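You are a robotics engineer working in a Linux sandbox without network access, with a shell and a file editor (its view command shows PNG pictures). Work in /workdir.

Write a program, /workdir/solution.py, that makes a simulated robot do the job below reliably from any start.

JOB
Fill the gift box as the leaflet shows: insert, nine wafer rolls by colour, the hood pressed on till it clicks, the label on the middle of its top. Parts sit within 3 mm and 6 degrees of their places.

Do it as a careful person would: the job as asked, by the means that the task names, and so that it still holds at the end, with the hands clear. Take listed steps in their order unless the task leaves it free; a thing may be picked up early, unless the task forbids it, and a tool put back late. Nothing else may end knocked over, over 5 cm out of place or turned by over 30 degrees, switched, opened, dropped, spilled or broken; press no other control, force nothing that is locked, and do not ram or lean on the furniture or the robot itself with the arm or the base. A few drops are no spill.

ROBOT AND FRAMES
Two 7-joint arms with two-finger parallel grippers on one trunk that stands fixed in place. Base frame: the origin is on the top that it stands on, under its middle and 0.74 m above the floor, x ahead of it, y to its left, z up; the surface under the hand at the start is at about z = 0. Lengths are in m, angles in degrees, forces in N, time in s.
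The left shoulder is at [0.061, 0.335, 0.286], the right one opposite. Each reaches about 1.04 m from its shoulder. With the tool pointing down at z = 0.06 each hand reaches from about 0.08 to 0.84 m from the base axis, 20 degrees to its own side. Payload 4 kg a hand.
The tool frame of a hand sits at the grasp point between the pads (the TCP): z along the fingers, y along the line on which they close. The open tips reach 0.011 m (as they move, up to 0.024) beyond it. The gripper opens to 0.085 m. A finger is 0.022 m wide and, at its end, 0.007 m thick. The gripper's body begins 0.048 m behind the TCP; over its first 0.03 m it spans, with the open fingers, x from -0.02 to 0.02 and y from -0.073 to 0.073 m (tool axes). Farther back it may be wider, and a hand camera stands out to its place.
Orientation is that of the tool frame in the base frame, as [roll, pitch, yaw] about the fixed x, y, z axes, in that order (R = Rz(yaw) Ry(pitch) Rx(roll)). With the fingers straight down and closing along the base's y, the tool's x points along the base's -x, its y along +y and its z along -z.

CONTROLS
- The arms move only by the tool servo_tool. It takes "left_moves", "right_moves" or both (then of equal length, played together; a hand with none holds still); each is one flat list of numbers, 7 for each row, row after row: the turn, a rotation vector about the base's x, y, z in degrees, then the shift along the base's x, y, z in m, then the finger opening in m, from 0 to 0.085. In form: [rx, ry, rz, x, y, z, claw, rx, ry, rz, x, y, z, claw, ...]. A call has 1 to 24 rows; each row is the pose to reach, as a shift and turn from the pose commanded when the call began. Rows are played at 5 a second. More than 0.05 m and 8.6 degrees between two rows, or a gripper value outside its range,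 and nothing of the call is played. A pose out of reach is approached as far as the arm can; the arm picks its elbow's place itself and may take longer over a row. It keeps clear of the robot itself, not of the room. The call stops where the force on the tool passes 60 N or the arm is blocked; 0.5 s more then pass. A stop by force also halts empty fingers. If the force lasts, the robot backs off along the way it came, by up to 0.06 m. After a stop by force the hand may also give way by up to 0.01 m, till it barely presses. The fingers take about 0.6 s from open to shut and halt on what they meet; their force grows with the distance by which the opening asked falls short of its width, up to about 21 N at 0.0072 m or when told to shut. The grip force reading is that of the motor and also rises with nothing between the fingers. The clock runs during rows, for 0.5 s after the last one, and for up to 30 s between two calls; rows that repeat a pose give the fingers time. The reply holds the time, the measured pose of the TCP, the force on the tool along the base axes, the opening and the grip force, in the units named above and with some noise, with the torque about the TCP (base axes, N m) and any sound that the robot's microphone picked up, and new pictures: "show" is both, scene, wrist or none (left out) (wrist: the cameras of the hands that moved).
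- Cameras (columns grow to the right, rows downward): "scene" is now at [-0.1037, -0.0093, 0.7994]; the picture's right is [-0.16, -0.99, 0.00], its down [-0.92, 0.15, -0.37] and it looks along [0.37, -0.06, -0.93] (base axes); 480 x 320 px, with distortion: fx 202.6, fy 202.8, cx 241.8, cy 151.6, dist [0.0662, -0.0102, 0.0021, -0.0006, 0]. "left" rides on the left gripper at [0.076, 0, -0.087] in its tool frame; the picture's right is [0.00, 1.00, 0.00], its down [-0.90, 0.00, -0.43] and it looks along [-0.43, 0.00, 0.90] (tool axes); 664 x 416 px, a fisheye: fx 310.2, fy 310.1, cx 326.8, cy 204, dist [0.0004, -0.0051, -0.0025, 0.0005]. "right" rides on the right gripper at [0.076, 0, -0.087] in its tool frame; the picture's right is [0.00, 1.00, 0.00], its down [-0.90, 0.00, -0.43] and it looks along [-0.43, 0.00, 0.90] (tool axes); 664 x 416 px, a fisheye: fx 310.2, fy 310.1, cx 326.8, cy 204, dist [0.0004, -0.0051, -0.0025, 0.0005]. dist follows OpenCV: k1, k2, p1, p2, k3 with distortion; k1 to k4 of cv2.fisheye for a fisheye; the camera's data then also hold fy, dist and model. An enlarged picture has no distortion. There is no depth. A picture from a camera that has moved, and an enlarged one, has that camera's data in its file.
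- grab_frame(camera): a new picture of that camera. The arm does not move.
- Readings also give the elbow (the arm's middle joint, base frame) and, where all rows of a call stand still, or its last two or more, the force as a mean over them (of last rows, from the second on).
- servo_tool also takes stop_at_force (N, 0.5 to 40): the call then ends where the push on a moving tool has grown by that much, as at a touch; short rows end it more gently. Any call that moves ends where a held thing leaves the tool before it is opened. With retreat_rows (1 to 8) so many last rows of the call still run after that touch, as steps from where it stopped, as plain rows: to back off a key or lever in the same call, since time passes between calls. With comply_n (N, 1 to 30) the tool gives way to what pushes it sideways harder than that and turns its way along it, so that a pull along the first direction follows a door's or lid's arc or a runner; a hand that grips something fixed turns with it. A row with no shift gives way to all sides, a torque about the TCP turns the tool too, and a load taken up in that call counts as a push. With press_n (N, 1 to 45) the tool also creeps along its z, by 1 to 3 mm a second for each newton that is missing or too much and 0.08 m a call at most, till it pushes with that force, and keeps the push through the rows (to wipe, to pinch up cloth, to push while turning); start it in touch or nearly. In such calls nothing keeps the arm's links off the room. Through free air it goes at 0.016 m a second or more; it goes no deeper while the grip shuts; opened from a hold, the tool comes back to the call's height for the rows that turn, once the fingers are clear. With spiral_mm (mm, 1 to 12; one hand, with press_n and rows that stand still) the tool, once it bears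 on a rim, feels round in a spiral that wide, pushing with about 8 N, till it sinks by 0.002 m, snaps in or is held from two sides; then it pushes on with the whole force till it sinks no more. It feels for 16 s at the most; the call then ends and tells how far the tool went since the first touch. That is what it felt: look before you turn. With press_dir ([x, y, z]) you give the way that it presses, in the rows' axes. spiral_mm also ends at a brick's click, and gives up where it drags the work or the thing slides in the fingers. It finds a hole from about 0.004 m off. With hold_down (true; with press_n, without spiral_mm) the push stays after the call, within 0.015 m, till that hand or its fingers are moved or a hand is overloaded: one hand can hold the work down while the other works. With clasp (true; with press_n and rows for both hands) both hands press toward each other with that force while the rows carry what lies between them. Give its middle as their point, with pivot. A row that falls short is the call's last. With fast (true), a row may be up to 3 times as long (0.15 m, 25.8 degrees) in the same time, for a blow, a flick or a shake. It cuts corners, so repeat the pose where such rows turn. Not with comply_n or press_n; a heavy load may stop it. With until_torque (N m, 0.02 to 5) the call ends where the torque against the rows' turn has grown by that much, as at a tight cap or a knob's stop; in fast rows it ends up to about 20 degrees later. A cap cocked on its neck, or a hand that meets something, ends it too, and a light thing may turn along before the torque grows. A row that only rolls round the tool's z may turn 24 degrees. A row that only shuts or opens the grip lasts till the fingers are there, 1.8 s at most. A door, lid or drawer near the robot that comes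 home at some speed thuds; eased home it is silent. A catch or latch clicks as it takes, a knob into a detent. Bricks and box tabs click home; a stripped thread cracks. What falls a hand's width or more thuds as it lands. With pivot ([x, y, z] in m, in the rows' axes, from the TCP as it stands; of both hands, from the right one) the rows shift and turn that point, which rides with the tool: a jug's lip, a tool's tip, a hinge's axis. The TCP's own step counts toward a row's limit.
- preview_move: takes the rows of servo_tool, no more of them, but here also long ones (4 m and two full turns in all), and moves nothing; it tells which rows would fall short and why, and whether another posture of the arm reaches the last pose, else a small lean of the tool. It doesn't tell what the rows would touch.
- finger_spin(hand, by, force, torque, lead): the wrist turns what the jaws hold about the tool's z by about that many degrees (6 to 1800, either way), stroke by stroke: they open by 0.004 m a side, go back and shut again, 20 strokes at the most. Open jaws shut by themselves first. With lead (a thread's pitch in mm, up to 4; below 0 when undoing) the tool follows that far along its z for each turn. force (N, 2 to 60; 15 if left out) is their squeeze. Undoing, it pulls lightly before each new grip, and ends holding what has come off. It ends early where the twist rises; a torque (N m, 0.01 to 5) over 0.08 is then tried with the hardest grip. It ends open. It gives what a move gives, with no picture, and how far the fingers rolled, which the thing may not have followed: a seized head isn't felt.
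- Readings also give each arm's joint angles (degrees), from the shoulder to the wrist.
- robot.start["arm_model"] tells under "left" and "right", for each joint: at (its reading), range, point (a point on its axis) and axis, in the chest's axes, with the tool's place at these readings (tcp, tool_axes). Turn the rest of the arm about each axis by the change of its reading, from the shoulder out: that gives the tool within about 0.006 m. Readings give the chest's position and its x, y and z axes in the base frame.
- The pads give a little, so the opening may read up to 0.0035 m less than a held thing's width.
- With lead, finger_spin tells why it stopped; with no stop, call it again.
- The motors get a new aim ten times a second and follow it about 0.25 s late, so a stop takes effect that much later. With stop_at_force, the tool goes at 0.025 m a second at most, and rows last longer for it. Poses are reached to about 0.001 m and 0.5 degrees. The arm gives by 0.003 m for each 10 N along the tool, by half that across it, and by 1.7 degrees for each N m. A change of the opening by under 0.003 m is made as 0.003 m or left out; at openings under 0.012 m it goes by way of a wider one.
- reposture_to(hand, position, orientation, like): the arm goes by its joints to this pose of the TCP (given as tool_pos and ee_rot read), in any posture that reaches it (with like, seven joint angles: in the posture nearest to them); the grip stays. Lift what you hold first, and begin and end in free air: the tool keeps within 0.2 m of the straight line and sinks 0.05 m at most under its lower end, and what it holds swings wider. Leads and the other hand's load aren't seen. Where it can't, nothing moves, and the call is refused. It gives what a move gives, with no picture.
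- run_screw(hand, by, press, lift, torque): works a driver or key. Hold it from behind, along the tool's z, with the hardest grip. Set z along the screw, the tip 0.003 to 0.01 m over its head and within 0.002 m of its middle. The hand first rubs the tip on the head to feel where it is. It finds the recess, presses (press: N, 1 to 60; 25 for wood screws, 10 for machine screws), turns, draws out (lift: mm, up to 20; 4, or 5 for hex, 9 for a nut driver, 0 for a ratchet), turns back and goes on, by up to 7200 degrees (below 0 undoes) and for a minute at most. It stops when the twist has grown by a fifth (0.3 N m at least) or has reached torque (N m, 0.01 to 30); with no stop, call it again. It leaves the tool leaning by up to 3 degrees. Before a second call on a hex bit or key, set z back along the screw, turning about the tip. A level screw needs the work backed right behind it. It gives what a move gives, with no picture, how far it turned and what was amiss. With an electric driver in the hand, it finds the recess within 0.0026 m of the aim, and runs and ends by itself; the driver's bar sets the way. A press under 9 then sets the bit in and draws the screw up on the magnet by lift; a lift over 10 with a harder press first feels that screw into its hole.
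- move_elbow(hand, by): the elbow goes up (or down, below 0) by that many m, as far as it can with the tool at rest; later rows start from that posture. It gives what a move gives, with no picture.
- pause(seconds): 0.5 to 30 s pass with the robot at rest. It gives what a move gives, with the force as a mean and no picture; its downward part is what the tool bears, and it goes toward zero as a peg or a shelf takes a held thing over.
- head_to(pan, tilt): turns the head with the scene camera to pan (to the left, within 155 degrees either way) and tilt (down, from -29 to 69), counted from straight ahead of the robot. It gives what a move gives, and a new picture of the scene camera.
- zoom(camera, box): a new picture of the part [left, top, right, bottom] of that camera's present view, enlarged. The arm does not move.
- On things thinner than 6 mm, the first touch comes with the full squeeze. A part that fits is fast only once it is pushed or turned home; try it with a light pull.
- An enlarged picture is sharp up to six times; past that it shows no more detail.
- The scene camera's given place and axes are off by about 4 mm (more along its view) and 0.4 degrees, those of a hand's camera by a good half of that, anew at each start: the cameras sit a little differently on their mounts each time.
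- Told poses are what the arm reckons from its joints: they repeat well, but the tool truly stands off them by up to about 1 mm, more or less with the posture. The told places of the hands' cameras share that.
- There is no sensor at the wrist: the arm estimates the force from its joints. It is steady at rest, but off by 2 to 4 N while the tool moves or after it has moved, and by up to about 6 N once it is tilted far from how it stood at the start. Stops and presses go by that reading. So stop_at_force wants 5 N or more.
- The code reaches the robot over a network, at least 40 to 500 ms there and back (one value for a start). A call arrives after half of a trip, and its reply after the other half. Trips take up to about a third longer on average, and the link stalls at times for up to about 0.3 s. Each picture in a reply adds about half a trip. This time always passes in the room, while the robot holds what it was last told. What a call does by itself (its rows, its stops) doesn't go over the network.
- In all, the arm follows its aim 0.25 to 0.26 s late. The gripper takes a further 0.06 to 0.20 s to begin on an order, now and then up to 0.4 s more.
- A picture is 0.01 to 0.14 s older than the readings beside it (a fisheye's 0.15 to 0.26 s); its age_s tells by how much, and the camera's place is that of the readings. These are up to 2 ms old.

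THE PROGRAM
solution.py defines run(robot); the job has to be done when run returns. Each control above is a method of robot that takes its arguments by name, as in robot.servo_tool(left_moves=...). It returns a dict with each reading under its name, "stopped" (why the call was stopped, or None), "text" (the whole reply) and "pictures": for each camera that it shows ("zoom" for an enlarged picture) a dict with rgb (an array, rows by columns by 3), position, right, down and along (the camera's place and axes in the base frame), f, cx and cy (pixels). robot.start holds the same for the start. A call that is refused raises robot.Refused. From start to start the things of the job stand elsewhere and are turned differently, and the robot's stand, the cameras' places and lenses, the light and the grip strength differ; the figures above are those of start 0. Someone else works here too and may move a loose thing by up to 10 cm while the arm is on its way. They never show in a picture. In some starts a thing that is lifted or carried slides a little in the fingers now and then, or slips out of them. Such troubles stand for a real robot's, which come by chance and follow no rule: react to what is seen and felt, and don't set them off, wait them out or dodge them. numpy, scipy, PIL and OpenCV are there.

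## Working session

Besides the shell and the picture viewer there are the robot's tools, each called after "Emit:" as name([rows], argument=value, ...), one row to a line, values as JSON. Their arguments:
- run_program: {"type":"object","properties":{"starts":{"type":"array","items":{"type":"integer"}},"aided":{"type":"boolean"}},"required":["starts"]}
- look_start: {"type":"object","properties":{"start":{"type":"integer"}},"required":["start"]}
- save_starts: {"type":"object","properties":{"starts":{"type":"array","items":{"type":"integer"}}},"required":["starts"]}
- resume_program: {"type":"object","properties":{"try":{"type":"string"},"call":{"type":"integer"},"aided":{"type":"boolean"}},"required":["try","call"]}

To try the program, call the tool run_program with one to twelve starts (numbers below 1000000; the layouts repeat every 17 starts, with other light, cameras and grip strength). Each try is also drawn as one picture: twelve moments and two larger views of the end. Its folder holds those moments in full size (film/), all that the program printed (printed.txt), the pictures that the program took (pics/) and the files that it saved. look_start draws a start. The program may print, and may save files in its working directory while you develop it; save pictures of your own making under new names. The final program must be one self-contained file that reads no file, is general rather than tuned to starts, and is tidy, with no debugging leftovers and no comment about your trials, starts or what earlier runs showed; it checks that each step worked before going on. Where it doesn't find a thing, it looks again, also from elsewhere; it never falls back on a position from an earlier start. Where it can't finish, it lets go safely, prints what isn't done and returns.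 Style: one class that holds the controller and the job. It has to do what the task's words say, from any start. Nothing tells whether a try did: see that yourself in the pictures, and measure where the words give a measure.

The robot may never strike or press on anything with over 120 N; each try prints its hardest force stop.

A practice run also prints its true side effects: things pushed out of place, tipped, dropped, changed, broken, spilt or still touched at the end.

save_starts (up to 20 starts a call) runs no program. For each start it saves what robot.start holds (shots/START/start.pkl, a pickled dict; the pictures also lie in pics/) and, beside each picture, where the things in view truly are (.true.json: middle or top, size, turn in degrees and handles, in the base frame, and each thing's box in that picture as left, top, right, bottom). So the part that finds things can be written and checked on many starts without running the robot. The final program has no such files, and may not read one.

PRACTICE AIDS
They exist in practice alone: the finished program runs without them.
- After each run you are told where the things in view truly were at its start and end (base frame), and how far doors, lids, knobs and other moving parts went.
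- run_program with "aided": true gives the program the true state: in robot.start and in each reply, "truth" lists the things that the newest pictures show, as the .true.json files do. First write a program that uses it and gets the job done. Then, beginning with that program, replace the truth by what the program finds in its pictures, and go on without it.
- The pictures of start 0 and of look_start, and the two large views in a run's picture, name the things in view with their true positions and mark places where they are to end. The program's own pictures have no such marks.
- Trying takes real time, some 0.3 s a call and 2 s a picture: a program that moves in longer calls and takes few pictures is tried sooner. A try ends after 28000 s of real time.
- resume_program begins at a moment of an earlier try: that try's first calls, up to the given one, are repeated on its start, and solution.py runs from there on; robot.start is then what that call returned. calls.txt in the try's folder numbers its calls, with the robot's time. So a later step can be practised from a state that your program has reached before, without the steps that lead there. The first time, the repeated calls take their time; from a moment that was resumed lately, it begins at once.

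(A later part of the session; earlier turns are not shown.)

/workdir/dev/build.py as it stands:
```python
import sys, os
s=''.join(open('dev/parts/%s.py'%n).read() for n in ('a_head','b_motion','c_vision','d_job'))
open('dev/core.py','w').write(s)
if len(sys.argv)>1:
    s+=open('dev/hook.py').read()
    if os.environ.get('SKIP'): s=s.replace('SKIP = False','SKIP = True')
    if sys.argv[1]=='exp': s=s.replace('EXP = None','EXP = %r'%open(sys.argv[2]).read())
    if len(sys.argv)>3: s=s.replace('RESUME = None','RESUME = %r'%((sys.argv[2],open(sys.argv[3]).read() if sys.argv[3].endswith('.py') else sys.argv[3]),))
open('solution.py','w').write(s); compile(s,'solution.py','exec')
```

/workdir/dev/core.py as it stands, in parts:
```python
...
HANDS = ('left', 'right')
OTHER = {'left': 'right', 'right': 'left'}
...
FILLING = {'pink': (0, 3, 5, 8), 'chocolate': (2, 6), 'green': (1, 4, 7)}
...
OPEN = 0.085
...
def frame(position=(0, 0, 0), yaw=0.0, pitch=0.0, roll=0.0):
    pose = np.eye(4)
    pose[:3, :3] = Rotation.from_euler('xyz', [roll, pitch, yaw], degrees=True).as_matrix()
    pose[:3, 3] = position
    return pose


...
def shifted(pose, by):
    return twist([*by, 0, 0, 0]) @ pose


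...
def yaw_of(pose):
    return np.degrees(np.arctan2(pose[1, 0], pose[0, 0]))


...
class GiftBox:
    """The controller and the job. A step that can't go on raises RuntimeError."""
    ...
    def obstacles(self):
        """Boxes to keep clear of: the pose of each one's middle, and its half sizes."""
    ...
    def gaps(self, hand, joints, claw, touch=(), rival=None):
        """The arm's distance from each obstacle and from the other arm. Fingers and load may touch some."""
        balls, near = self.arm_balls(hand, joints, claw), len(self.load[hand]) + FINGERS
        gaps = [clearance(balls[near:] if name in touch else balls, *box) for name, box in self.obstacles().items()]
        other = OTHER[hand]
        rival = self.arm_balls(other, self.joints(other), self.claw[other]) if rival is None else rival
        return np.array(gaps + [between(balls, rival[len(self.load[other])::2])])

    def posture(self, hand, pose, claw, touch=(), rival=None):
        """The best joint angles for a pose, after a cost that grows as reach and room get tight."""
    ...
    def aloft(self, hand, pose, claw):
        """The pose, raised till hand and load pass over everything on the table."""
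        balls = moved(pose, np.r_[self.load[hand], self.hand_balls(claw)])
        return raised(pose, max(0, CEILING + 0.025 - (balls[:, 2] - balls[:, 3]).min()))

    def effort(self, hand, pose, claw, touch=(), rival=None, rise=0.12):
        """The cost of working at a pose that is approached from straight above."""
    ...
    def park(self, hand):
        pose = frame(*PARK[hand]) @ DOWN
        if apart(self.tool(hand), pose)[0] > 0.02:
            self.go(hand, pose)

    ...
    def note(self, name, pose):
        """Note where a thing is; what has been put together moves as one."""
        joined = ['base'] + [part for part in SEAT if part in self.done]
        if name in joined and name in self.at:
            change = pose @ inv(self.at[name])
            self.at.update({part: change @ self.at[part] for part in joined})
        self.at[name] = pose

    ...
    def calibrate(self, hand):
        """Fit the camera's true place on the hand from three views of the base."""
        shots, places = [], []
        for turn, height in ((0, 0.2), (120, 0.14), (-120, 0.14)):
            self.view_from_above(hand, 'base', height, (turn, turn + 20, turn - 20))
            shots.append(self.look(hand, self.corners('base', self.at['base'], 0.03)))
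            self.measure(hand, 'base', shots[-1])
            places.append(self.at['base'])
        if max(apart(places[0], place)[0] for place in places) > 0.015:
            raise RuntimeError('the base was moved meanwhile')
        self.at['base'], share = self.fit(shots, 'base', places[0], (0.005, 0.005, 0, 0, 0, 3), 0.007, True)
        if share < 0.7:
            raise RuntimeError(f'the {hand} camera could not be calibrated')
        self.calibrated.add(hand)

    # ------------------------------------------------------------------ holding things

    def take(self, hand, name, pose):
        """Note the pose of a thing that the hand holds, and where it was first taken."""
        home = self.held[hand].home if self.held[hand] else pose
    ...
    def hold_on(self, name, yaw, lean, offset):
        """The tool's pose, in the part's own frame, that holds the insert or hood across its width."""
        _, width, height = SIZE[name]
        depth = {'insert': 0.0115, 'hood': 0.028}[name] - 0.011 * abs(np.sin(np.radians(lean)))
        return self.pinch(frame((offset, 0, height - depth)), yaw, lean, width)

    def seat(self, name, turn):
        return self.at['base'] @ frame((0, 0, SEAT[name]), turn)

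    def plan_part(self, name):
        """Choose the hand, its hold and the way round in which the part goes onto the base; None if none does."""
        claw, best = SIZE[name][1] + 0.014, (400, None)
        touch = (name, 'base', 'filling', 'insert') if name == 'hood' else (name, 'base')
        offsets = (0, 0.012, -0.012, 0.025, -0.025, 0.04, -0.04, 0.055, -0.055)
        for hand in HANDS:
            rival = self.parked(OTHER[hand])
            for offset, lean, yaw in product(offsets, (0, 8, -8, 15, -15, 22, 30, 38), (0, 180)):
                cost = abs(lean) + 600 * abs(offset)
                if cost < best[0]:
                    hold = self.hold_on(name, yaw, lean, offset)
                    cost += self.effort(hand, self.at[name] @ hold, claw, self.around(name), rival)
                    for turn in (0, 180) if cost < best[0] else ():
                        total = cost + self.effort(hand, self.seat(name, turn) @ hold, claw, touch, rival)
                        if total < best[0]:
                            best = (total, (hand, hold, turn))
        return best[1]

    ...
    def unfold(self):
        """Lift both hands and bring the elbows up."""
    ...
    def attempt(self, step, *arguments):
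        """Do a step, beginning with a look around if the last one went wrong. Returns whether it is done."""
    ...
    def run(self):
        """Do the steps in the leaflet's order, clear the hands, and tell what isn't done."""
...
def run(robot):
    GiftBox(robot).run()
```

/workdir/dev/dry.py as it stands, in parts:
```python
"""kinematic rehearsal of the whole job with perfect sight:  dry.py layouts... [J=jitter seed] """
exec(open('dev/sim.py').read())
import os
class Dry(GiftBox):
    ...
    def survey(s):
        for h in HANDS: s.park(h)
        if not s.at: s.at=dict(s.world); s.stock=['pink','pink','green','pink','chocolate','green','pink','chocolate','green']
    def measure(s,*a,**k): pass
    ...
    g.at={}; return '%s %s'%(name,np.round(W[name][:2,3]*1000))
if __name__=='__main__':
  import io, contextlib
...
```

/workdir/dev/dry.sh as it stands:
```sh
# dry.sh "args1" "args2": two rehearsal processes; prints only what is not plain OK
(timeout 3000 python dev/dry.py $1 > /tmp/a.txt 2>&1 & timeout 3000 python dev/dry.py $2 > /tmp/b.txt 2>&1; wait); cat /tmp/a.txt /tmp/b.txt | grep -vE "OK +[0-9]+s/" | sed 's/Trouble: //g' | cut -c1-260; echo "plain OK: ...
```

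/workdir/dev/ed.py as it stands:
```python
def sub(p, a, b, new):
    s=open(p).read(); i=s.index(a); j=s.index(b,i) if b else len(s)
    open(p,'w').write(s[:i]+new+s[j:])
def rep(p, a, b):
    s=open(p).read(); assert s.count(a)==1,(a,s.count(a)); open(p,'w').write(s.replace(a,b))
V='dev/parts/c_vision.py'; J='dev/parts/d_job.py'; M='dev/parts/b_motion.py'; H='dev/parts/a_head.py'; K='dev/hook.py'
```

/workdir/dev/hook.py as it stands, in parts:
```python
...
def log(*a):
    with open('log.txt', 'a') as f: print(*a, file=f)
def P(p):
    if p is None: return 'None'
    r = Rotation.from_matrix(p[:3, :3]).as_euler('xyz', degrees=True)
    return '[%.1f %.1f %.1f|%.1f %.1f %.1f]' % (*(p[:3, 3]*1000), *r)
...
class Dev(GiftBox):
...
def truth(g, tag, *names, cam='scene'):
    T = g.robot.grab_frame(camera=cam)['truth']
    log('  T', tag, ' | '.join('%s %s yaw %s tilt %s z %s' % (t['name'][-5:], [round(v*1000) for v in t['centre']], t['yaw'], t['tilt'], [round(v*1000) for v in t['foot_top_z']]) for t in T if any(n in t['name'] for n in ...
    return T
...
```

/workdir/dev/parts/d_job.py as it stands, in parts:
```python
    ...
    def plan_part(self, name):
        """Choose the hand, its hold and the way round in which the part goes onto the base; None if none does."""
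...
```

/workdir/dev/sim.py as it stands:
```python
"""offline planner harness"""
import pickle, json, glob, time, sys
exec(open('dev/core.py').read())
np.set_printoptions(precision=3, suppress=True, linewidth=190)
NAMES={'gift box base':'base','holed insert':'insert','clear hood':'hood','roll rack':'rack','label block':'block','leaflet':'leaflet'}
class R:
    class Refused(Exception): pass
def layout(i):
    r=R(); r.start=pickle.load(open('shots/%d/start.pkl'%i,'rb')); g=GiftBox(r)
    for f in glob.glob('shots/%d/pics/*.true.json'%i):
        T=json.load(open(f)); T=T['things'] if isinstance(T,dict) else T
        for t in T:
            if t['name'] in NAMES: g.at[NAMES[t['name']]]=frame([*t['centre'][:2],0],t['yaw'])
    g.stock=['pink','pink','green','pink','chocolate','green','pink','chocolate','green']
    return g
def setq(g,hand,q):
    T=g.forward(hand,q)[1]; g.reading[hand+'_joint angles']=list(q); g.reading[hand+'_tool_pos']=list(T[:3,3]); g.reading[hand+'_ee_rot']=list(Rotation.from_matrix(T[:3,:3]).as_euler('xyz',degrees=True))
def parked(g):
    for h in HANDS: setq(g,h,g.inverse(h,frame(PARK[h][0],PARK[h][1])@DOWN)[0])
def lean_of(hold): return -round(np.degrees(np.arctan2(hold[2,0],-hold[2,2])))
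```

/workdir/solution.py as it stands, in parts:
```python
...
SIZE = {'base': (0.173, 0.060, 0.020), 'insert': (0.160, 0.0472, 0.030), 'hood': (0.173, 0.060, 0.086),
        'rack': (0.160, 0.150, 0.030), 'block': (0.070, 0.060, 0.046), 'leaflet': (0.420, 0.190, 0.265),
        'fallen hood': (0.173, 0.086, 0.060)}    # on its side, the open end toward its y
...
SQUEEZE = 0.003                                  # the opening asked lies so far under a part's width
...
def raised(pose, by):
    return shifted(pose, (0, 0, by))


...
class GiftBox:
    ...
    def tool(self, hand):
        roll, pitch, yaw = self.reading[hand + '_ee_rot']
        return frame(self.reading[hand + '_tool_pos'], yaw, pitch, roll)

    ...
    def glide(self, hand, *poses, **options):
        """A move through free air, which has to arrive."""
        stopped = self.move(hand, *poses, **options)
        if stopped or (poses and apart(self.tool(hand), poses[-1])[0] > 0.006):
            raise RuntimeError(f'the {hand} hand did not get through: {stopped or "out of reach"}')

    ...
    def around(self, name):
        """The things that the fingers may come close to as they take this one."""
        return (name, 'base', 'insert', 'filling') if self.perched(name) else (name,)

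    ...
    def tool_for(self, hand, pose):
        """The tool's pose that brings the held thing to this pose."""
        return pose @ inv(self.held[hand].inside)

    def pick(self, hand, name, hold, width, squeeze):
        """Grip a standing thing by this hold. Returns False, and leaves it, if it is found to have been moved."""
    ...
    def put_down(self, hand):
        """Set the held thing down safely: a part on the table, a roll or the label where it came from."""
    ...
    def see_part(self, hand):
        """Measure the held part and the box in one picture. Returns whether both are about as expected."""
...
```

```bash
cd /workdir; sed -n 27,80p dev/parts/d_job.py; grep -n "def eye" -A10 dev/parts/c_vision.py; grep -n "self.trim" dev/parts/*.py | cut -c1-170
cat > /tmp/a.py <<'E'
exec(open('dev/sim.py').read())
import re
E={n:[] for n in ('base','insert','hood','block','rack')}; seen=set()
W={i:layout(i).at for i in range(17)}
for f in sorted(glob.glob('runs/*/log.txt'))[::-1]:
    n=int(f.split('start')[1].split('/')[0])
    if n in seen or int(f.split('/')[1][:3])<42: continue
    t=open(f).read()
    if '> survey #' not in t[:6000] or '> calibrate' not in t: continue
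    t=t[:t.index('> calibrate')]; est={}
    for m in re.finditer(r'search (\w+) [\d.]+ \[([\d.\-]+) ([\d.\-]+) ',t): est[m[1]]=np.array([float(m[2]),float(m[3])])
    if not all(k in est and k in W[n%17] for k in E): continue
    seen.add(n)
    for k in E: E[k].append(est[k]-1000*W[n%17][k][:2,3])
b=np.array(E['base']); print(len(b))
for k in E:
    e=np.array(E[k]); print(k,'rms',np.sqrt((e**2).mean(0)),'max',abs(e).max(0),'| less base: rms',np.sqrt(((e-b)**2).mean(0)),'max',abs(e-b).max(0))
E
python /tmp/a.py
```

```text
    def note(self, name, pose):
        """Note where a thing is; what has been put together moves as one."""
        joined = ['base'] + [part for part in SEAT if part in self.done]
        if name in joined and name in self.at:
            change = pose @ inv(self.at[name])
            self.at.update({part: change @ self.at[part] for part in joined})
        self.at[name] = pose

    def survey(self):
        """Find the things with the head camera, the arms out of its way."""
        for hand in HANDS:
            self.park(hand)
        self.at.pop('fallen hood', None)
        wanted = {'rack': range(-135, -45, 3), 'base': range(0, 180, 3), 'insert': range(0, 360, 3),
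                  'fallen hood': range(0, 360, 3), 'hood': range(0, 180, 2), 'block': range(0, 360, 6)}
        for name, needless in (('base', 'insert' in self.done), ('hood', 'hood' in self.done), ('block', self.peeled),
                               ('fallen hood', 'hood' in self.done or 'hood' not in self.homes)):
            if needless:
                del wanted[name]
        scores = dict.fromkeys(SURE, 0.0)
        for pan, tilt in ((0, 60), (15, 66), (-15, 54)):
            self.lens['scene'] = self.call('head_to', pan=pan, tilt=tilt)['pictures']['scene']
            shots = [self.look('scene', np.array(list(product((0.08, 0.56), (y - 0.24, y + 0.24), (0,)))))
                     for y in (0, -0.34, 0.34)]
            for name, yaws in list(wanted.items()):
                if name == 'hood' and 'base' not in self.at:
                    continue
                middle = frame((0.31, 0, SEAT[name] if name in self.done else 0))
                pose = self.search(shots, name, middle, (0.23, 0.5), yaws)[0]
                close = self.look('scene', self.corners(name, pose, 0.04))
                pose, scores[name] = self.search([close], name, pose, 0.01, range(-4, 5))
                if scores[name] > self.sure(name):
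                    self.note(name, pose)
                    del wanted[name]
                    if name == 'rack':
                        self.stock = self.rack_colours(close, pose)
            if 'leaflet' not in self.at:
                shot = self.look('scene', np.array(list(product((0.35, 0.8), (-0.45, 0.45), (0,)))))
                far = frame((0.62, 0, 0))
                self.at['leaflet'] = self.search([shot], 'leaflet', far, (0.2, 0.3), range(-123, -56, 3))[0]
            if scores['hood'] > scores['fallen hood']:
                self.at.pop('fallen hood', None)
            unseen = set(wanted) - {'hood' if 'fallen hood' in self.at else 'fallen hood'}
            if not unseen:
                return
        if 'hood' in unseen and 'hood' in self.homes:        # it may have dropped onto the base, where it doesn't show
            self.at.setdefault('hood', self.seat('hood', 0))
        missing = sorted(unseen - set(self.at))
        if missing:
            raise RuntimeError('not found: ' + ', '.join(missing))

    def perched(self, name):
        """Whether a part lies on the base without having been put in its place."""
        return name in SEAT and name not in self.done and norm((self.at[name] - self.at['base'])[:2, 3]) < 0.045
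50:    def eye(self, shot):
51-        """Where the camera truly was for this picture."""
52-        return shot.told @ self.trim[shot.camera]
53-
54-    def project(self, shot, points, eye=None):
55-        eye = self.eye(shot) if eye is None else eye
56-        local = (points - eye[:3, 3]) @ eye[:3, :3]
57-        return local[..., :2] / np.maximum(local[..., 2:], 1e-3) * shot.f + shot.centre
58-
59-    def pixels(self, image, places):
60-        """The image at these places; not-a-number outside it."""
dev/parts/b_motion.py:9:        self.trim = {camera: np.eye(4) for camera in self.lens}      # each camera's error on its mount
dev/parts/c_vision.py:52:        return shot.told @ self.trim[shot.camera]
dev/parts/c_vision.py:330:            self.trim[shots[0].camera] = inv(shots[0].told) @ eyes[0]
dev/parts/d_job.py:597:            sight = self.hole(index)[:3, 3] - (upright @ self.mount[hand] @ self.trim[hand])[:3, 3]
69
base rms [5.148 4.97 ] max [11.5 12. ] | less base: rms [0. 0.] max [0. 0.]
insert rms [4.81  5.243] max [14.5 12. ] | less base: rms [3.24  1.554] max [6.5 5. ]
hood rms [5.629 5.794] max [17. 13.] | less base: rms [4.422 2.133] max [8.  5.7]
block rms [5.524 5.292] max [17.5 12. ] | less base: rms [2.882 1.525] max [8.  3.6]
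rack rms [4.974 5.388] max [14. 12.] | less base: rms [3.454 2.221] max [9.5 5.1]
```

```bash
cd /workdir; cat > /tmp/a.py <<'E'
exec(open('dev/sim.py').read())
for i in (13,6,3,10):
  for dx,dy in ((0,0),(.004,0),(-.004,0),(.007,-.005),(-.008,0),(0,.006),(0,-.006)):
    g=layout(i); parked(g); g.stock=['pink']*9
    for n in ('insert','hood'): g.at[n]=shifted(g.at[n],(dx,dy,0))
    out=[]
    for rnd in range(2):
        plan=g.plan_part('insert')
        if plan:
            hand,hold,turn=plan; pose=g.at['insert']@hold; o=[]
            for p,c in ((pose,.0612),(g.aloft(hand,pose,OPEN),.0612),(g.aloft(hand,pose,OPEN),.0692),(g.aloft(hand,pose,OPEN),OPEN)):
                q=g.posture(hand,p,c,('insert',))[1]; o.append(round(1000*g.gaps(hand,q,c,('insert','table')).min()))
            out.append('%s lean %d off %d gaps %s'%(hand,lean_of(hold),hold[0,3]*1000,o)); break
        out.append('None'); g.at['hood']=frame((.42,.45,0))
    print(i,dx,dy,out)
E
python /tmp/a.py; sed -n 244,270p dev/parts/d_job.py
```

```text
13 0 0 ['None', 'left lean 38 off 53 gaps [13, 13, 12, 11]']
13 0.004 0 ['None', 'left lean 38 off 53 gaps [17, 17, 15, 13]']
13 -0.004 0 ['None', 'left lean 38 off 53 gaps [10, 10, 10, 8]']
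13 0.007 -0.005 ['right lean -15 off -60 gaps [4, 4, 1, -4]']
13 -0.008 0 ['None', 'left lean 38 off 53 gaps [8, 8, 7, 5]']
13 0 0.006 ['None', 'left lean 38 off 53 gaps [18, 18, 17, 15]']
13 0 -0.006 ['None', 'left lean 38 off 53 gaps [11, 11, 8, 6]']
6 0 0 ['right lean 8 off 2 gaps [30, 33, 33, 33]']
6 0.004 0 ['right lean 8 off 2 gaps [31, 36, 36, 36]']
6 -0.004 0 ['right lean 8 off 2 gaps [27, 31, 31, 31]']
6 0.007 -0.005 ['right lean 8 off 2 gaps [31, 38, 38, 38]']
6 -0.008 0 ['right lean 8 off 2 gaps [25, 29, 29, 29]']
6 0 0.006 ['right lean 8 off 2 gaps [29, 33, 33, 33]']
6 0 -0.006 ['right lean 8 off 2 gaps [30, 34, 34, 34]']
3 0 0 ['right lean -15 off 5 gaps [16, 20, 20, 20]']
3 0.004 0 ['right lean -8 off 14 gaps [17, 21, 21, 21]']
3 -0.004 0 ['right lean -15 off 5 gaps [14, 17, 17, 17]']
3 0.007 -0.005 ['right lean -8 off 2 gaps [18, 22, 22, 22]']
3 -0.008 0 ['right lean -15 off 5 gaps [11, 14, 14, 14]']
3 0 0.006 ['right lean -15 off 5 gaps [15, 20, 20, 20]']
3 0 -0.006 ['right lean -8 off 14 gaps [15, 20, 20, 20]']
10 0 0 ['right lean 0 off 0 gaps [31, 34, 34, 34]']
10 0.004 0 ['right lean 0 off 0 gaps [31, 36, 36, 36]']
10 -0.004 0 ['right lean 0 off 0 gaps [30, 30, 30, 30]']
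10 0.007 -0.005 ['right lean 0 off 0 gaps [31, 36, 36, 36]']
10 -0.008 0 ['right lean 8 off -2 gaps [31, 36, 36, 36]']
10 0 0.006 ['right lean 0 off 0 gaps [31, 34, 34, 34]']
10 0 -0.006 ['right lean 0 off 0 gaps [31, 34, 34, 34]']
    def free_spot(self, hand):
        """A pose on the table, near where the held part first stood, with room for the fingers around it."""
        held, best = self.held[hand], (np.inf, None)
        home = self.homes[held.name]
        things = [box for name, box in self.obstacles().items() if name != 'table']
        for radius in (0, 0.02, 0.04, 0.06, 0.09):
            for offset, turn in product(arc((0, 0, 0), radius, 0, 330, 12 if radius else 1)[0], (0, 180)):
                spot = frame(home[:3, 3] * (1, 1, 0) + offset, yaw_of(home) + turn)
                gaps = np.array([clearance(moved(spot, self.balls(held.name)), *box) for box in things])
                cost = 400 * radius + 0.3 * turn + 2000 * (ramp(gaps, 0.05, 0) ** 2).sum()
                if cost < best[0]:
                    cost += self.effort(hand, self.tool_for(hand, spot), self.claw[hand], ('table',))
                    best = cheapest((best, (cost, spot)))
        return held.home if best[1] is None else best[1]

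    def put_down(self, hand):
        """Set the held thing down safely: a part on the table, a roll or the label where it came from."""
        held = self.held[hand]
        spot = self.free_spot(hand) if held.name in SEAT else held.home
        self.go(hand, self.aloft(hand, self.tool_for(hand, spot), self.claw[hand]))
        self.move(hand, self.tool_for(hand, raised(spot, 0.0015)), step=0.005, stop_at_force=7)
        if held.name in SEAT:
            self.at[held.name] = spot
        self.release(hand, self.claw[hand] + 0.015)
        self.rise(hand)

    # ------------------------------------------------------------------ insert and hood
```

```bash
cd /workdir; sed -n 1,32p dev/parts/b_motion.py; sed -n 132,146p dev/parts/d_job.py; sed -n 314,398p dev/parts/d_job.py; sed -n 434,474p dev/parts/d_job.py
```

```text
class GiftBox:
    """The controller and the job. A step that can't go on raises RuntimeError."""

    def __init__(self, robot):
        self.robot = robot
        self.reading = dict(robot.start)
        self.lens = dict(robot.start['pictures'])
        self.mount = {hand: inv(self.tool(hand)) @ self.camera_pose(self.lens[hand]) for hand in HANDS}
        self.trim = {camera: np.eye(4) for camera in self.lens}      # each camera's error on its mount
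        self.calibrated = set()
        self.table_tone = {}
        self.arm = {hand: self.straighten(robot.start['arm_model'][hand]) for hand in HANDS}
        self.claw = {hand: min(self.reading[hand + '_finger_gap'], OPEN) for hand in HANDS}
        self.aim = {hand: self.tool(hand)[:3, 3] for hand in HANDS}
        self.held = dict.fromkeys(HANDS)
        self.load = {hand: np.zeros((0, 4)) for hand in HANDS}       # balls that cover the held thing
        self.at = {}                             # the poses of the standing things
        self.homes = {}                          # where each thing was first taken
        self.shunned = []                        # the hands' poses that did not work
        self.stock = []                          # the colours in the rack's slots
        self.filled = set()                      # the insert's holes that have their roll
        self.errand = None                       # hand, hole and heading for the roll under way
        self.clicked = self.peeled = False
        self.unsure = True                       # whether to look around before the next step
        self.done = []

    # ------------------------------------------------------------------ the arms' geometry

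    def tool(self, hand):
        roll, pitch, yaw = self.reading[hand + '_ee_rot']
        return frame(self.reading[hand + '_tool_pos'], yaw, pitch, roll)

    def measure_box(self, hand, shot):
        """Measure the box in a picture. Returns whether it was still about where it was thought to be."""
        before = self.at['base']
        if 'insert' not in self.done:
            self.measure(hand, 'base', shot)
        else:
            level = frame((*self.at['insert'][:2, 3], SEAT['insert']), yaw_of(self.at['insert']))
            pose, share = self.fit_insert(shot, level, (0.003, 0.003, 0.0003, 0, 0, 1.5))
            if share > 0.6:
                self.note('insert', pose)
            else:
                self.measure(hand, 'insert', shot)
        distance, angle = apart(before, self.at['base'])
        return distance < 0.012 and angle < 4

    def see_part(self, hand):
        """Measure the held part and the box in one picture. Returns whether both are about as expected."""
        name, pose = self.held[hand].name, self.held_pose(hand)
        shot = self.look(hand, np.r_[self.corners(name, pose, 0.005), self.corners('base', self.at['base'], 0.01)])
        if not self.holds(hand):
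            raise RuntimeError(f'the {name} has slipped out')
        if not self.fit_held(hand, shot):
            self.shunned.append((hand, self.tool(hand)))
            return False
        if name == 'insert':
            self.hide_solid(shot, self.corners(name, self.held_pose(hand), 0.002))
        return self.measure_box(hand, shot)

    def aim_part(self, hand, turn):
        """Hold the part beside the box, where both are seen: best not over the rack, whose wood hides edges."""
        def view(side, askew):
            beside = self.seat(name, turn) @ frame((0, side * (0.1 if name == 'insert' else 0.13), 0), askew)
            pose = self.aloft(hand, self.tool_for(hand, beside), claw)
            over_rack = norm((pose - self.at['rack'])[:2, 3]) < 0.15
            return self.effort(hand, pose, claw, rise=0) + 40 * over_rack + 3 * abs(askew), pose

        name, claw = self.held[hand].name, self.claw[hand]
        for _ in range(4):
            self.go(hand, cheapest(view(*choice) for choice in product((1, -1), (0, 15, -15, 30, -30)))[1])
            if self.see_part(hand):
                over = self.aloft(hand, self.tool_for(hand, self.seat(name, turn)), claw)
                return self.glide(hand, over, step=0.02)
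        raise RuntimeError(f'the {name} cannot be lined up with the box')

    def feel(self, hand, *poses, step=0.0015):
        """Take the held thing gently through these poses. Returns whether it got to the last one."""
        way = [self.tool_for(hand, pose) for pose in poses]
        self.move(hand, *way, step=step, stop_at_force=7)
        return apart(self.tool(hand), way[-1])[0] < 0.002

    def lower_part(self, hand, turn):
        """Dip one end of the held part past the base's rim, bring it against the wall, and let the other follow."""
        name = self.held[hand].name
        end = frame((SIZE[name][0] / 2, 0, 0))
        way = [self.seat(name, turn) @ end @ frame((along, 0, height), pitch=tilt) @ inv(end)
               for along, height, tilt in DIP[name]]
        self.glide(hand, self.tool_for(hand, way[0]), step=0.015)
        self.note('base', shifted(self.at['base'], DIP[name][-1][0] * way[-1][:3, 0]))
        return self.feel(hand, *way[1:])

    def place_insert(self):
        """Set the insert into the base, and see that it sits there."""
        hand, turn = self.fetch_part('insert')
        self.aim_part(hand, turn)
        self.lower_part(hand, turn)
        # Held lightly, the insert slides in the fingers where it meets the rim, which the arm doesn't feel.
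        self.fit_held(hand, self.look(hand, self.corners('base', self.at['base'], 0.02)))
        if self.corners('insert', self.held_pose(hand))[::2, 2].max() > SIZE['base'][2] - 0.004:
            raise RuntimeError('the insert does not go into the base')
        self.at['insert'] = self.held_pose(hand)
        self.release(hand, SIZE['insert'][1] + 0.012)
        self.glide(hand, raised(self.tool(hand), 0.09), step=0.02)
        self.grip(hand, OPEN)
        shot = self.look(hand, self.corners('base', self.at['base'], 0.02))
        self.measure(hand, 'insert', shot)
        pose = self.at['insert']
        self.hide_solid(shot, self.corners('insert', pose, 0.0007))
        under = frame(pose[:3, 3] * (1, 1, 0), yaw_of(pose) - turn)
        base, share = self.fit([shot], 'base', under, (0.002, 0.002, 0, 0, 0, 1), 0.003)
        distance, angle = apart(pose, base @ frame((0, 0, SEAT['insert']), turn))
        if share < 0.6 or distance > 0.005 or angle > 3:
            raise RuntimeError('the insert does not sit in the base')
        self.at.update(base=base, insert=raised(under @ frame(yaw=turn), SEAT['insert']))

    def place_hood(self):
        """Lower the hood over the rolls onto the base."""
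        hand, turn = self.fetch_part('hood')
        self.clicked = False
        for _ in range(3):
            self.aim_part(hand, turn)
            if self.feel(hand, raised(self.seat('hood', turn), 0.032), step=0.005) \
                    and self.see_part(hand) and self.lower_part(hand, turn):
                break
        else:
            raise RuntimeError('the hood does not go over the base')
        self.release(hand, SIZE['hood'][1] + 0.014)
        # The hood may nudge the insert within the base, so its middle is taken between theirs.
        hood = self.seat('hood', turn)
        self.at['hood'] = shifted(hood, (self.at['insert'] - hood)[:3, 3] * (0.5, 0.5, 0))

    def hood_top(self, heading=0):
        return self.at['hood'] @ frame((0, 0, SIZE['hood'][2]), heading)

    def hover(self):
        """Bring a shut hand over the hood's middle and measure the box. Returns the hand and its hold there."""
        for _ in range(3):
            top, choices = self.hood_top(), []
            for hand, lean, yaw in product(HANDS, (0, 8, -8, 15, -15), range(0, 360, 45)):
                hold = self.pinch(np.eye(4), yaw, lean, 0)
                distance, angle = apart(top @ hold, self.tool(hand))
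                effort = self.effort(hand, top @ hold, 0, ('hood', 'filling'), self.parked(OTHER[hand]), 0.07)
                choices.append((effort + abs(lean) + 50 * distance + 0.03 * angle, hand, hold))
            _, hand, hold = cheapest(choices)
            self.park(OTHER[hand])
            self.go(hand, raised(top @ hold, 0.07), 0)
            shot = self.look(hand, self.corners('base', self.at['base'], 0.01))
            if 'label' in self.done:
                self.hide_solid(shot, carry(top, self.balls('label')[:, :3] * 1.4))
            if self.measure_box(hand, shot):
                return hand, hold
        raise RuntimeError('the box does not stay in its place')

    def press_hood(self):
        """Press steadily on the hood's middle, harder and harder, till it is heard to click."""
        hand, hold = self.hover()
        spot = self.hood_top() @ hold
        self.glide(hand, raised(spot, 0.018), step=0.01)
        self.move(hand, spot, step=0.002, stop_at_force=5)
        if self.tool(hand)[2, 3] > spot[2, 3] + 0.003 and not self.clicked:
            self.done.remove('hood')
            raise RuntimeError('the hood stands too high')
        for force in (20, 28, 36, 44):
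            self.move(hand, rest=8, press_n=force, press_dir=[0, 0, -1])
            if self.clicked:
                break
        self.move(hand, raised(self.tool(hand), 0.01 + 0.0007 * force), step=0.005)
        if not self.clicked:
            raise RuntimeError('the hood did not click')

    # ------------------------------------------------------------------ rolls
```

```bash
cd /workdir; cat > /tmp/ed3.py <<'E'
exec(open('dev/ed.py').read())
rep(M,"        self.calibrated = set()\n","        self.calibrated = set()\n        self.correction = np.zeros(3)            # to be added to a place that the head camera gives\n")
rep(J,"                    self.note(name, pose)\n                    del wanted[name]","                    self.note(name, shifted(pose, self.correction))\n                    del wanted[name]")
rep(J,'''        """Fit the camera's true place on the hand from three views of the base."""
        shots, places = [], []
''','''        """Fit the camera's true place on the hand from three views of the base.

        What the head camera was off by for the base, it is off by for the other things as well.
        """
        shots, places, surveyed = [], [], self.at['base']
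''')
rep(J,"        self.calibrated.add(hand)\n","""        self.calibrated.add(hand)
        error = (self.at['base'] - surveyed)[:3, 3]
        if norm(error) < 0.02:
            self.correction += error
            self.at.update({name: shifted(pose, error) for name, pose in self.at.items() if name != 'base'})
""")
rep(J,"    def plan_part(self, name):",'''    def has_room_over(self, hand, pose, rival):
        """Whether the open hand fits straight over a pose, from where it looks before it picks."""
        joints = self.posture(hand, self.aloft(hand, pose, OPEN), OPEN, (), rival)[1]
        return joints is not None and self.gaps(hand, joints, OPEN, (), rival).min() > 0.004

    def plan_part(self, name):''')
rep(J,"""                        if total < best[0]:
                            best = (total, (hand, hold, turn))""","""                        if total < best[0] and self.has_room_over(hand, self.at[name] @ hold, rival):
                            best = (total, (hand, hold, turn))""")
E
python /tmp/ed3.py; python dev/build.py
cat > dev/dry3.py <<'E'
"""rehearsal with the head camera's errors:  dry3.py layout:seed ...   (SHORT=1: without rolls and label)"""
src=open('dev/dry.py').read(); exec(src[:src.index("if __name__")])
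class Fuzzy(Dry):
    def survey(s):
        for h in HANDS: s.park(h)
        if not s.at: s.at=dict(s.world); s.stock=['pink','pink','green','pink','chocolate','green','pink','chocolate','green']
        for n in list(s.at):
            if n in ('leaflet',) or n in s.done or (n=='base' and 'insert' in s.done): continue
            s.exact.setdefault(n,s.at[n]); p=s.exact[n]
            s.at[n]=shifted(p@frame(yaw=s.rng.normal(0,1)),s.common+s.own[n]+s.correction)
    def measure(s,h,n,*a,**k):
        if n in s.exact: s.at[n]=s.exact.pop(n)
    def measure_box(s,h,*a): s.measure(h,'base'); return True
    def place_rolls(s,c):
        if not os.environ.get('SHORT'): return Dry.place_rolls(s,c)
        s.filled|=set(FILLING[c]); s.stock=[None if k==c else k for k in s.stock]
if os.environ.get('SHORT'):
    Fuzzy.place_label=Fuzzy.press_label=Fuzzy.check_label=lambda s:None
import io, contextlib
for a in sys.argv[1:]:
    i,_,seed=a.partition(':'); i=int(i); g0=layout(i); g=Fuzzy(g0.robot); g.world=g0.at; g.t=0; g.notes=set(); g.hits={}; g.true={}; t=time.time()
    g.rng=np.random.default_rng(int(seed)*17+i); g.exact={}; g.common=g.rng.normal(0,(.006,.006,0)); g.own={n:g.rng.normal(0,(.0035,.002,0))*(n!='base') for n in g.world}
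    out=io.StringIO()
    with contextlib.redirect_stdout(out): g.run()
    L=out.getvalue().splitlines(); print(a,np.round(1000*g.common[:2]),np.round(1000*g.own['insert'][:2]),'OK' if 'filled' in L[-1] else 'FAIL '+L[-1][10:30],sorted(set(L[:-1])) or '',g.notes or '',g.hits or '','%ds/%ds'%(g.t,time.time()-t),flush=True)
E
sed 's/dev\/dry.py/dev\/dry3.py/g' dev/dry.sh > dev/dry3.sh
time SHORT=1 bash dev/dry3.sh "$(for s in $(seq 1 15); do echo -n "13:$s "; done)" "$(for s in $(seq 16 30); do echo -n "13:$s "; done)"
```

```text
13:2 [-4.  1.] [-3. -1.] OK ['no hand can take the insert.']   322s/10s
13:4 [3. 5.] [5. 2.] OK ['no hand can take the insert.']   214s/9s
13:8 [10. -1.] [4. 2.] OK ['no hand can take the insert.']   230s/10s
13:9 [-4.  5.] [-2. -0.] FAIL insert, pink rolls,  ['no hand can take the insert.']   324s/9s
13:15 [ 9. -1.] [4. 2.] OK ['no hand can take the insert.']   230s/8s
13:16 [-3.  3.] [6. 0.] OK ['no hand can take the insert.']   209s/7s
13:17 [-0. -4.] [5. 1.] FAIL insert, pink rolls,  ['no hand can take the insert.']   325s/11s
plain OK: 23 of 30
real	2m29.671s
user	3m44.277s
sys	0m0.276s
```

```bash
cd /workdir; cat > /tmp/a.py <<'E'
import os; os.environ['SHORT']='1'
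import sys; args=sys.argv[1:]; sys.argv=sys.argv[:1]
exec(open('dev/dry3.py').read())
def pp(s,name):
    r=GiftBox.plan_part(s,name)
    print(' plan',name,r and (r[0],lean_of(r[1]),round(r[1][0,3]*1000),r[2]),'ins',np.round(s.at['insert'][:2,3]*1000),round(yaw_of(s.at['insert'])),'hood',np.round(s.at['hood'][:2,3]*1000),round(yaw_of(s.at['hood'])),file=sys.stderr)
    if name=='insert' and not r:
        res=[]
        for hand in HANDS:
            rival=s.parked(OTHER[hand]); names=list(s.obstacles())+['rival']
            for off,lean,yaw in product((0,.025,-.025,.04,-.04,.055,-.055,.065,-.065),(0,8,-8,15,-15,22,30,38,45),(0,180)):
                hold=s.hold_on(name,yaw,lean,off); p=s.at[name]@hold
                e=s.effort(hand,p,.0612,('insert',),rival)
                if e<np.inf:
                    q=s.posture(hand,p,.0612,('insert',),rival)[1]; gp=s.gaps(hand,q,.0612,('insert',),rival)
                    e2=min(s.effort(hand,s.seat(name,t)@hold,.0612,(name,'base'),rival) for t in (0,180))
                    res.append((round(abs(lean)+600*abs(off)+e+min(e2,9999)),hand,lean,off,yaw,round(e),round(min(e2,9999)),s.has_room_over(hand,p,rival),[(names[i],round(gp[i]*1000)) for i in np.argsort(gp)[:4]]))
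        for x in sorted(res)[:3]: print('     ',x,file=sys.stderr)
    return r
Fuzzy.plan_part=pp
for a in args:
    i,_,seed=a.partition(':'); i=int(i); g0=layout(i); g=Fuzzy(g0.robot); g.world=g0.at; g.t=0; g.notes=set(); g.hits={}; g.true={}
    g.rng=np.random.default_rng(int(seed)*17+i); g.exact={}; g.common=g.rng.normal(0,(.006,.006,0)); g.own={n:g.rng.normal(0,(.0035,.002,0))*(n!='base') for n in g.world}
    g.unfold(); g.attempt(g.calibrate,'left'); g.attempt(g.calibrate,'right'); print(a); g.attempt(g.place_insert); g.attempt(g.place_insert) if a!='13:1' else 0
E
python /tmp/a.py 13:9 13:17 13:1 2>&1 | cut -c1-230
```

```text
 plan insert None ins [160. 322.] 80 hood [283. 345.] 102
      (217, 'right', -15, -0.065, 180, 117, 46, np.False_, [(('left', 90), 2), (('left', 135), 2), (('left', 0), 12), ('mast', 15)])
      (1179, 'left', 38, -0.065, 0, 39, 1062, np.True_, [(('left', 135), 19), (('left', 90), 20), ('table', 21), ('mast', 28)])
      (1191, 'left', 45, -0.065, 0, 43, 1064, np.True_, [('mast', 20), (('left', 135), 20), ('table', 21), (('left', 90), 21)])
 plan hood ('right', 8, -3, 180) ins [160. 322.] 80 hood [283. 345.] 102
 plan insert None ins [160. 322.] 80 hood [298. 332.] 102
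      (217, 'right', -15, -0.065, 180, 117, 46, np.False_, [(('left', 90), 2), (('left', 135), 2), (('left', 0), 12), ('mast', 15)])
      (1174, 'left', 30, 0.065, 180, 44, 1061, np.True_, [('hood', 9), ('table', 21), (('left', 45), 30), ('insert', 30)])
      (1179, 'left', 38, -0.065, 0, 39, 1062, np.True_, [(('left', 135), 19), (('left', 90), 20), ('table', 21), ('mast', 28)])
 plan insert None ins [160. 322.] 79 hood [300. 335.] 101
      (1173, 'left', 30, 0.065, 180, 43, 1061, np.True_, [('hood', 9), ('table', 21), ('insert', 30), (('left', 45), 31)])
      (1177, 'left', 38, 0.065, 180, 37, 1063, np.True_, [('hood', 10), ('table', 21), ('insert', 30), (('left', 45), 32)])
      (1182, 'left', 38, 0.055, 180, 54, 1057, np.True_, [('hood', 8), ('table', 21), (('left', 45), 24), (('left', 0), 25)])
 plan hood ('left', 0, 0, 0) ins [160. 322.] 79 hood [300. 335.] 101
 plan hood ('right', 8, -3, 180) ins [160. 322.] 79 hood [298. 332.] 102
 plan insert None ins [160. 322.] 79 hood [298. 332.] 102
      (1176, 'left', 30, 0.065, 180, 46, 1061, np.True_, [('hood', 7), ('table', 21), ('insert', 30), (('left', 45), 31)])
      (1182, 'left', 38, 0.065, 180, 42, 1063, np.True_, [('hood', 6), ('table', 21), ('insert', 30), (('left', 45), 32)])
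      (1185, 'left', 38, 0.055, 180, 57, 1057, np.True_, [('hood', 6), ('table', 21), (('left', 45), 24), (('left', 0), 25)])
 plan insert None ins [167. 323.] 81 hood [286. 343.] 103
      (195, 'right', -15, -0.065, 180, 96, 45, np.False_, [(('left', 135), 7), (('left', 90), 7), (('left', 0), 12), ('mast', 20)])
      (1173, 'left', 38, -0.065, 0, 34, 1062, np.True_, [(('left', 90), 20), (('left', 135), 20), ('table', 21), ('insert', 30)])
      (1178, 'left', 45, -0.065, 0, 31, 1063, np.True_, [('table', 21), (('left', 135), 24), (('left', 90), 25), ('mast', 28)])
 plan hood ('right', 8, -3, 180) ins [167. 323.] 81 hood [286. 343.] 103
 plan insert None ins [167. 323.] 81 hood [298. 332.] 102
      (193, 'left', 38, 0.025, 180, 106, 33, np.False_, [('hood', 6), (('left', 45), 8), (('left', 0), 8), ('table', 21)])
      (195, 'right', -15, -0.065, 180, 96, 45, np.False_, [(('left', 135), 7), (('left', 90), 7), (('left', 0), 12), ('mast', 20)])
      (1173, 'left', 38, -0.065, 0, 34, 1062, np.True_, [(('left', 90), 20), (('left', 135), 20), ('table', 21), ('insert', 30)])
 plan insert None ins [167. 323.] 80 hood [304. 333.] 102
      (185, 'left', 38, 0.025, 180, 97, 34, np.False_, [(('left', 45), 8), (('left', 0), 8), ('hood', 11), ('table', 21)])
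      (200, 'right', -15, -0.065, 180, 100, 45, np.False_, [(('left', 135), 6), (('left', 90), 7), (('left', 0), 12), ('mast', 19)])
      (1171, 'left', 30, 0.065, 180, 41, 1061, np.True_, [('hood', 8), ('table', 21), ('insert', 30), (('left', 45), 36)])
 plan hood ('left', 0, 0, 0) ins [167. 323.] 80 hood [304. 333.] 102
 plan hood ('right', 8, -3, 180) ins [167. 323.] 80 hood [298. 332.] 102
 plan insert None ins [167. 323.] 80 hood [298. 332.] 102
      (192, 'left', 38, 0.025, 180, 105, 34, np.False_, [('hood', 6), (('left', 45), 8), (('left', 0), 8), ('table', 21)])
      (200, 'right', -15, -0.065, 180, 100, 45, np.False_, [(('left', 135), 6), (('left', 90), 7), (('left', 0), 12), ('mast', 19)])
      (1176, 'left', 38, -0.065, 0, 37, 1062, np.True_, [(('left', 135), 20), (('left', 90), 20), ('table', 21), ('insert', 30)])
 plan insert None ins [159. 325.] 79 hood [285. 342.] 101
      (217, 'left', 38, 0.025, 180, 136, 29, np.False_, [('hood', 3), (('left', 45), 3), (('left', 0), 3), (('left', 90), 19)])
      (1189, 'left', 38, -0.065, 0, 55, 1058, np.True_, [(('left', 135), 14), (('left', 90), 15), ('table', 21), ('mast', 23)])
      (1203, 'left', 45, -0.065, 0, 60, 1059, np.True_, [('mast', 13), (('left', 135), 15), (('left', 90), 17), ('table', 21)])
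 plan hood ('right', 8, -3, 180) ins [159. 325.] 79 hood [285. 342.] 101
 plan insert ('left', 38, 53, 180) ins [159. 325.] 79 hood [298. 332.] 102
13:9
Trouble: no hand can take the insert.
Trouble: no hand can take the insert.
13:17
Trouble: no hand can take the insert.
Trouble: no hand can take the insert.
13:1
```

```bash
cd /workdir; cat > /tmp/ed4.py <<'E'
exec(open('dev/ed.py').read())
sub(J,"    def plan_part(self, name):","    def see_part(self, hand):",'''    def plan_part(self, name, for_base):
        """Choose the hand, its hold and, for the base, the way round in which the part goes; None if none does."""
        claw, best = SIZE[name][1] + 0.014, (400, None)
        touch = (name, 'base', 'filling', 'insert') if name == 'hood' else (name, 'base')
        offsets = (0, 0.012, -0.012, 0.025, -0.025, 0.04, -0.04, 0.055, -0.055)
        for hand in HANDS:
            rival = self.parked(OTHER[hand])
            for offset, lean, yaw in product(offsets, (0, 8, -8, 15, -15, 22, 30, 38), (0, 180)):
                cost = abs(lean) + 600 * abs(offset)
                if cost < best[0]:
                    hold = self.hold_on(name, yaw, lean, offset)
                    cost += self.effort(hand, self.at[name] @ hold, claw, self.around(name), rival)
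                    for turn in (0, 180) if cost < best[0] else ():
                        total = cost + (for_base and self.effort(hand, self.seat(name, turn) @ hold, claw, touch, rival))
                        if total < best[0] and self.has_room_over(hand, self.at[name] @ hold, rival):
                            best = (total, (hand, hold, turn))
        return best[1]

    def lift_part(self, name, for_base):
        """Pick up the insert or hood. Returns the hand and the way round for the base; None if no hold serves."""
        for _ in range(5):
            if not (plan := self.plan_part(name, for_base)):
                return None
            hand, hold, turn = plan
            if self.pick(hand, name, hold, SIZE[name][1], SQUEEZE):
                self.glide(hand, raised(self.tool(hand), 0.02), step=0.008, rest=0)
                return hand, turn
        raise RuntimeError(f'the {name} does not stay in its place')

    def fetch_part(self, name):
        """Pick up a part for the base. If it stands too cramped for that, it is first moved, or else the hood."""
        for aside in (name, 'hood', name, None):
            if lifted := self.lift_part(name, for_base=True):
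                return lifted
            if aside and (lifted := self.lift_part(aside, for_base=False)):
                self.put_down(lifted[0])
        raise RuntimeError(f'no hand can take the {name}')

''')
E
python /tmp/ed4.py; python dev/build.py; awk 'length>120' solution.py; sed -i 's/def pp(s,name):/def pp(s,name,for_base):/; s/GiftBox.plan_part(s,name)/GiftBox.plan_part(s,name,for_base)/; s/if name==.insert. and not r:/if name=="insert" and not r and not for_base:/; s/; g.attempt(g.place_insert) if a.*$//' /tmp/a.py; cp /tmp/a.py dev/plans.py; python /tmp/a.py 13:9 13:17 13:1 13:2 13:4 13:8 2>&1 | cut -c1-230; grep -n "fetch_part\|plan_part" dev/parts/*.py
```

```text
                        total = cost + (for_base and self.effort(hand, self.seat(name, turn) @ hold, claw, touch, rival))
 plan insert None ins [160. 322.] 80 hood [283. 345.] 102
 plan insert ('left', 38, -68, 0) ins [160. 322.] 80 hood [283. 345.] 102
 plan insert ('right', -15, -46, 0) ins [182. 287.] 79 hood [281. 342.] 102
 plan insert None ins [167. 323.] 81 hood [286. 343.] 103
 plan insert ('left', 38, -68, 0) ins [167. 323.] 81 hood [286. 343.] 103
 plan insert ('right', -15, -46, 0) ins [182. 287.] 79 hood [281. 342.] 102
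 plan insert None ins [159. 325.] 79 hood [285. 342.] 101
 plan insert None ins [159. 325.] 79 hood [285. 342.] 101
      (217, 'left', 38, 0.025, 180, 136, 29, np.False_, [('hood', 3), (('left', 45), 3), (('left', 0), 3), (('left', 90), 19)])
      (1189, 'left', 38, -0.065, 0, 55, 1058, np.True_, [(('left', 135), 14), (('left', 90), 15), ('table', 21), ('mast', 23)])
      (1203, 'left', 45, -0.065, 0, 60, 1059, np.True_, [('mast', 13), (('left', 135), 15), (('left', 90), 17), ('table', 21)])
 plan insert None ins [159. 325.] 79 hood [285. 342.] 101
 plan hood ('right', 8, -3, 0) ins [159. 325.] 79 hood [285. 342.] 101
 plan insert ('left', 38, 53, 180) ins [159. 325.] 79 hood [298. 332.] 102
 plan insert None ins [159. 321.] 80 hood [278. 342.] 103
 plan insert ('left', 38, -68, 0) ins [159. 321.] 80 hood [278. 342.] 103
 plan insert ('right', -15, -46, 0) ins [182. 287.] 79 hood [281. 342.] 102
 plan insert None ins [167. 324.] 78 hood [283. 343.] 102
 plan insert ('left', 38, -68, 0) ins [167. 324.] 78 hood [283. 343.] 102
 plan insert ('right', -15, -46, 0) ins [182. 287.] 79 hood [281. 342.] 102
 plan insert None ins [166. 324.] 80 hood [284. 343.] 101
 plan insert ('left', 38, -68, 0) ins [166. 324.] 80 hood [284. 343.] 101
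 plan insert ('right', -15, -46, 0) ins [182. 287.] 79 hood [281. 342.] 102
13:9
13:17
13:1
13:2
13:4
13:8
dev/parts/d_job.py:293:    def plan_part(self, name, for_base):
dev/parts/d_job.py:314:            if not (plan := self.plan_part(name, for_base)):
dev/parts/d_job.py:322:    def fetch_part(self, name):
dev/parts/d_job.py:378:        hand, turn = self.fetch_part('insert')
dev/parts/d_job.py:402:        hand, turn = self.fetch_part('hood')
```

```bash
cd /workdir; cat > /tmp/ed5.py <<'E'
exec(open('dev/ed.py').read())
rep(J,"""                        total = cost + (for_base and self.effort(hand, self.seat(name, turn) @ hold, claw, touch, rival))
""","""                        seated = self.seat(name, turn) @ hold
                        total = cost + (self.effort(hand, seated, claw, touch, rival) if for_base else 0)
""")
rep(J,"0.04, -0.04, 0.055, -0.055)\n","0.04, -0.04, 0.055, -0.055) + (0.063, -0.063) * (not for_base)\n")
rep(J,'''"""A pose on the table, near where the held part first stood, with room for the fingers around it."""''','''"""A pose on the table, near where the held part first stood, from which it is easily taken again."""''')
rep(J,"""                    cost += self.effort(hand, self.tool_for(hand, spot), self.claw[hand], ('table',))
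""","""                    cost += self.effort(hand, self.tool_for(hand, spot), self.claw[hand], ('table',))
                    cost += min(200, *[self.effort(side, spot @ hold, OPEN, ('table',), self.parked(OTHER[side]))
                                       for side, hold in product(HANDS, plain)])
""")
rep(J,"""        things = [box for name, box in self.obstacles().items() if name != 'table']
        for radius in (0, 0.02, 0.04, 0.06, 0.09):
""","""        things = [box for name, box in self.obstacles().items() if name != 'table']
        plain = [self.hold_on(held.name, yaw, 8, 0) for yaw in (0, 180)]
        for radius in (0, 0.02, 0.04, 0.06, 0.09):
""")
E
python /tmp/ed5.py; python dev/build.py; awk 'length>120' solution.py; time python /tmp/a.py 13:9 13:17 13:1 2>&1 | cut -c1-230
```

```text
 plan insert None ins [160. 322.] 80 hood [283. 345.] 102
 plan insert ('left', 38, -76, 0) ins [160. 322.] 80 hood [283. 345.] 102
 plan insert ('right', -15, -6, 0) ins [162. 232.] 79 hood [281. 342.] 102
 plan insert None ins [167. 323.] 81 hood [286. 343.] 103
 plan insert ('left', 38, -76, 0) ins [167. 323.] 81 hood [286. 343.] 103
 plan insert ('right', -15, -6, 0) ins [162. 232.] 79 hood [281. 342.] 102
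 plan insert None ins [159. 325.] 79 hood [285. 342.] 101
 plan insert ('left', 38, -76, 0) ins [159. 325.] 79 hood [285. 342.] 101
 plan insert ('right', -15, -6, 0) ins [162. 232.] 79 hood [281. 342.] 102
13:9
13:17
13:1
real	0m31.327s
user	0m26.737s
sys	0m0.157s
```

```bash
cd /workdir; cat > dev/e23.py <<'E'
g.unfold(); g.attempt(g.calibrate,'left'); g.attempt(g.calibrate,'right')
_go=Dev.go
def go(s,hand,*a,**k):
    r=_go(s,hand,*a,**k)
    if s.held[hand]: truth(s,'carried','insert')
    return r
Dev.go=go
_pd=Dev.put_down
def pd(s,hand):
    _pd(s,hand); truth(s,'put down','insert'); log('  thought',P(s.at['insert']))
Dev.put_down=pd
for _ in range(3):
    if g.attempt(g.place_insert): break
truth(g,'end','insert','base','hood')
E
python dev/build.py exp dev/e23.py
```

```text
(no output)
```

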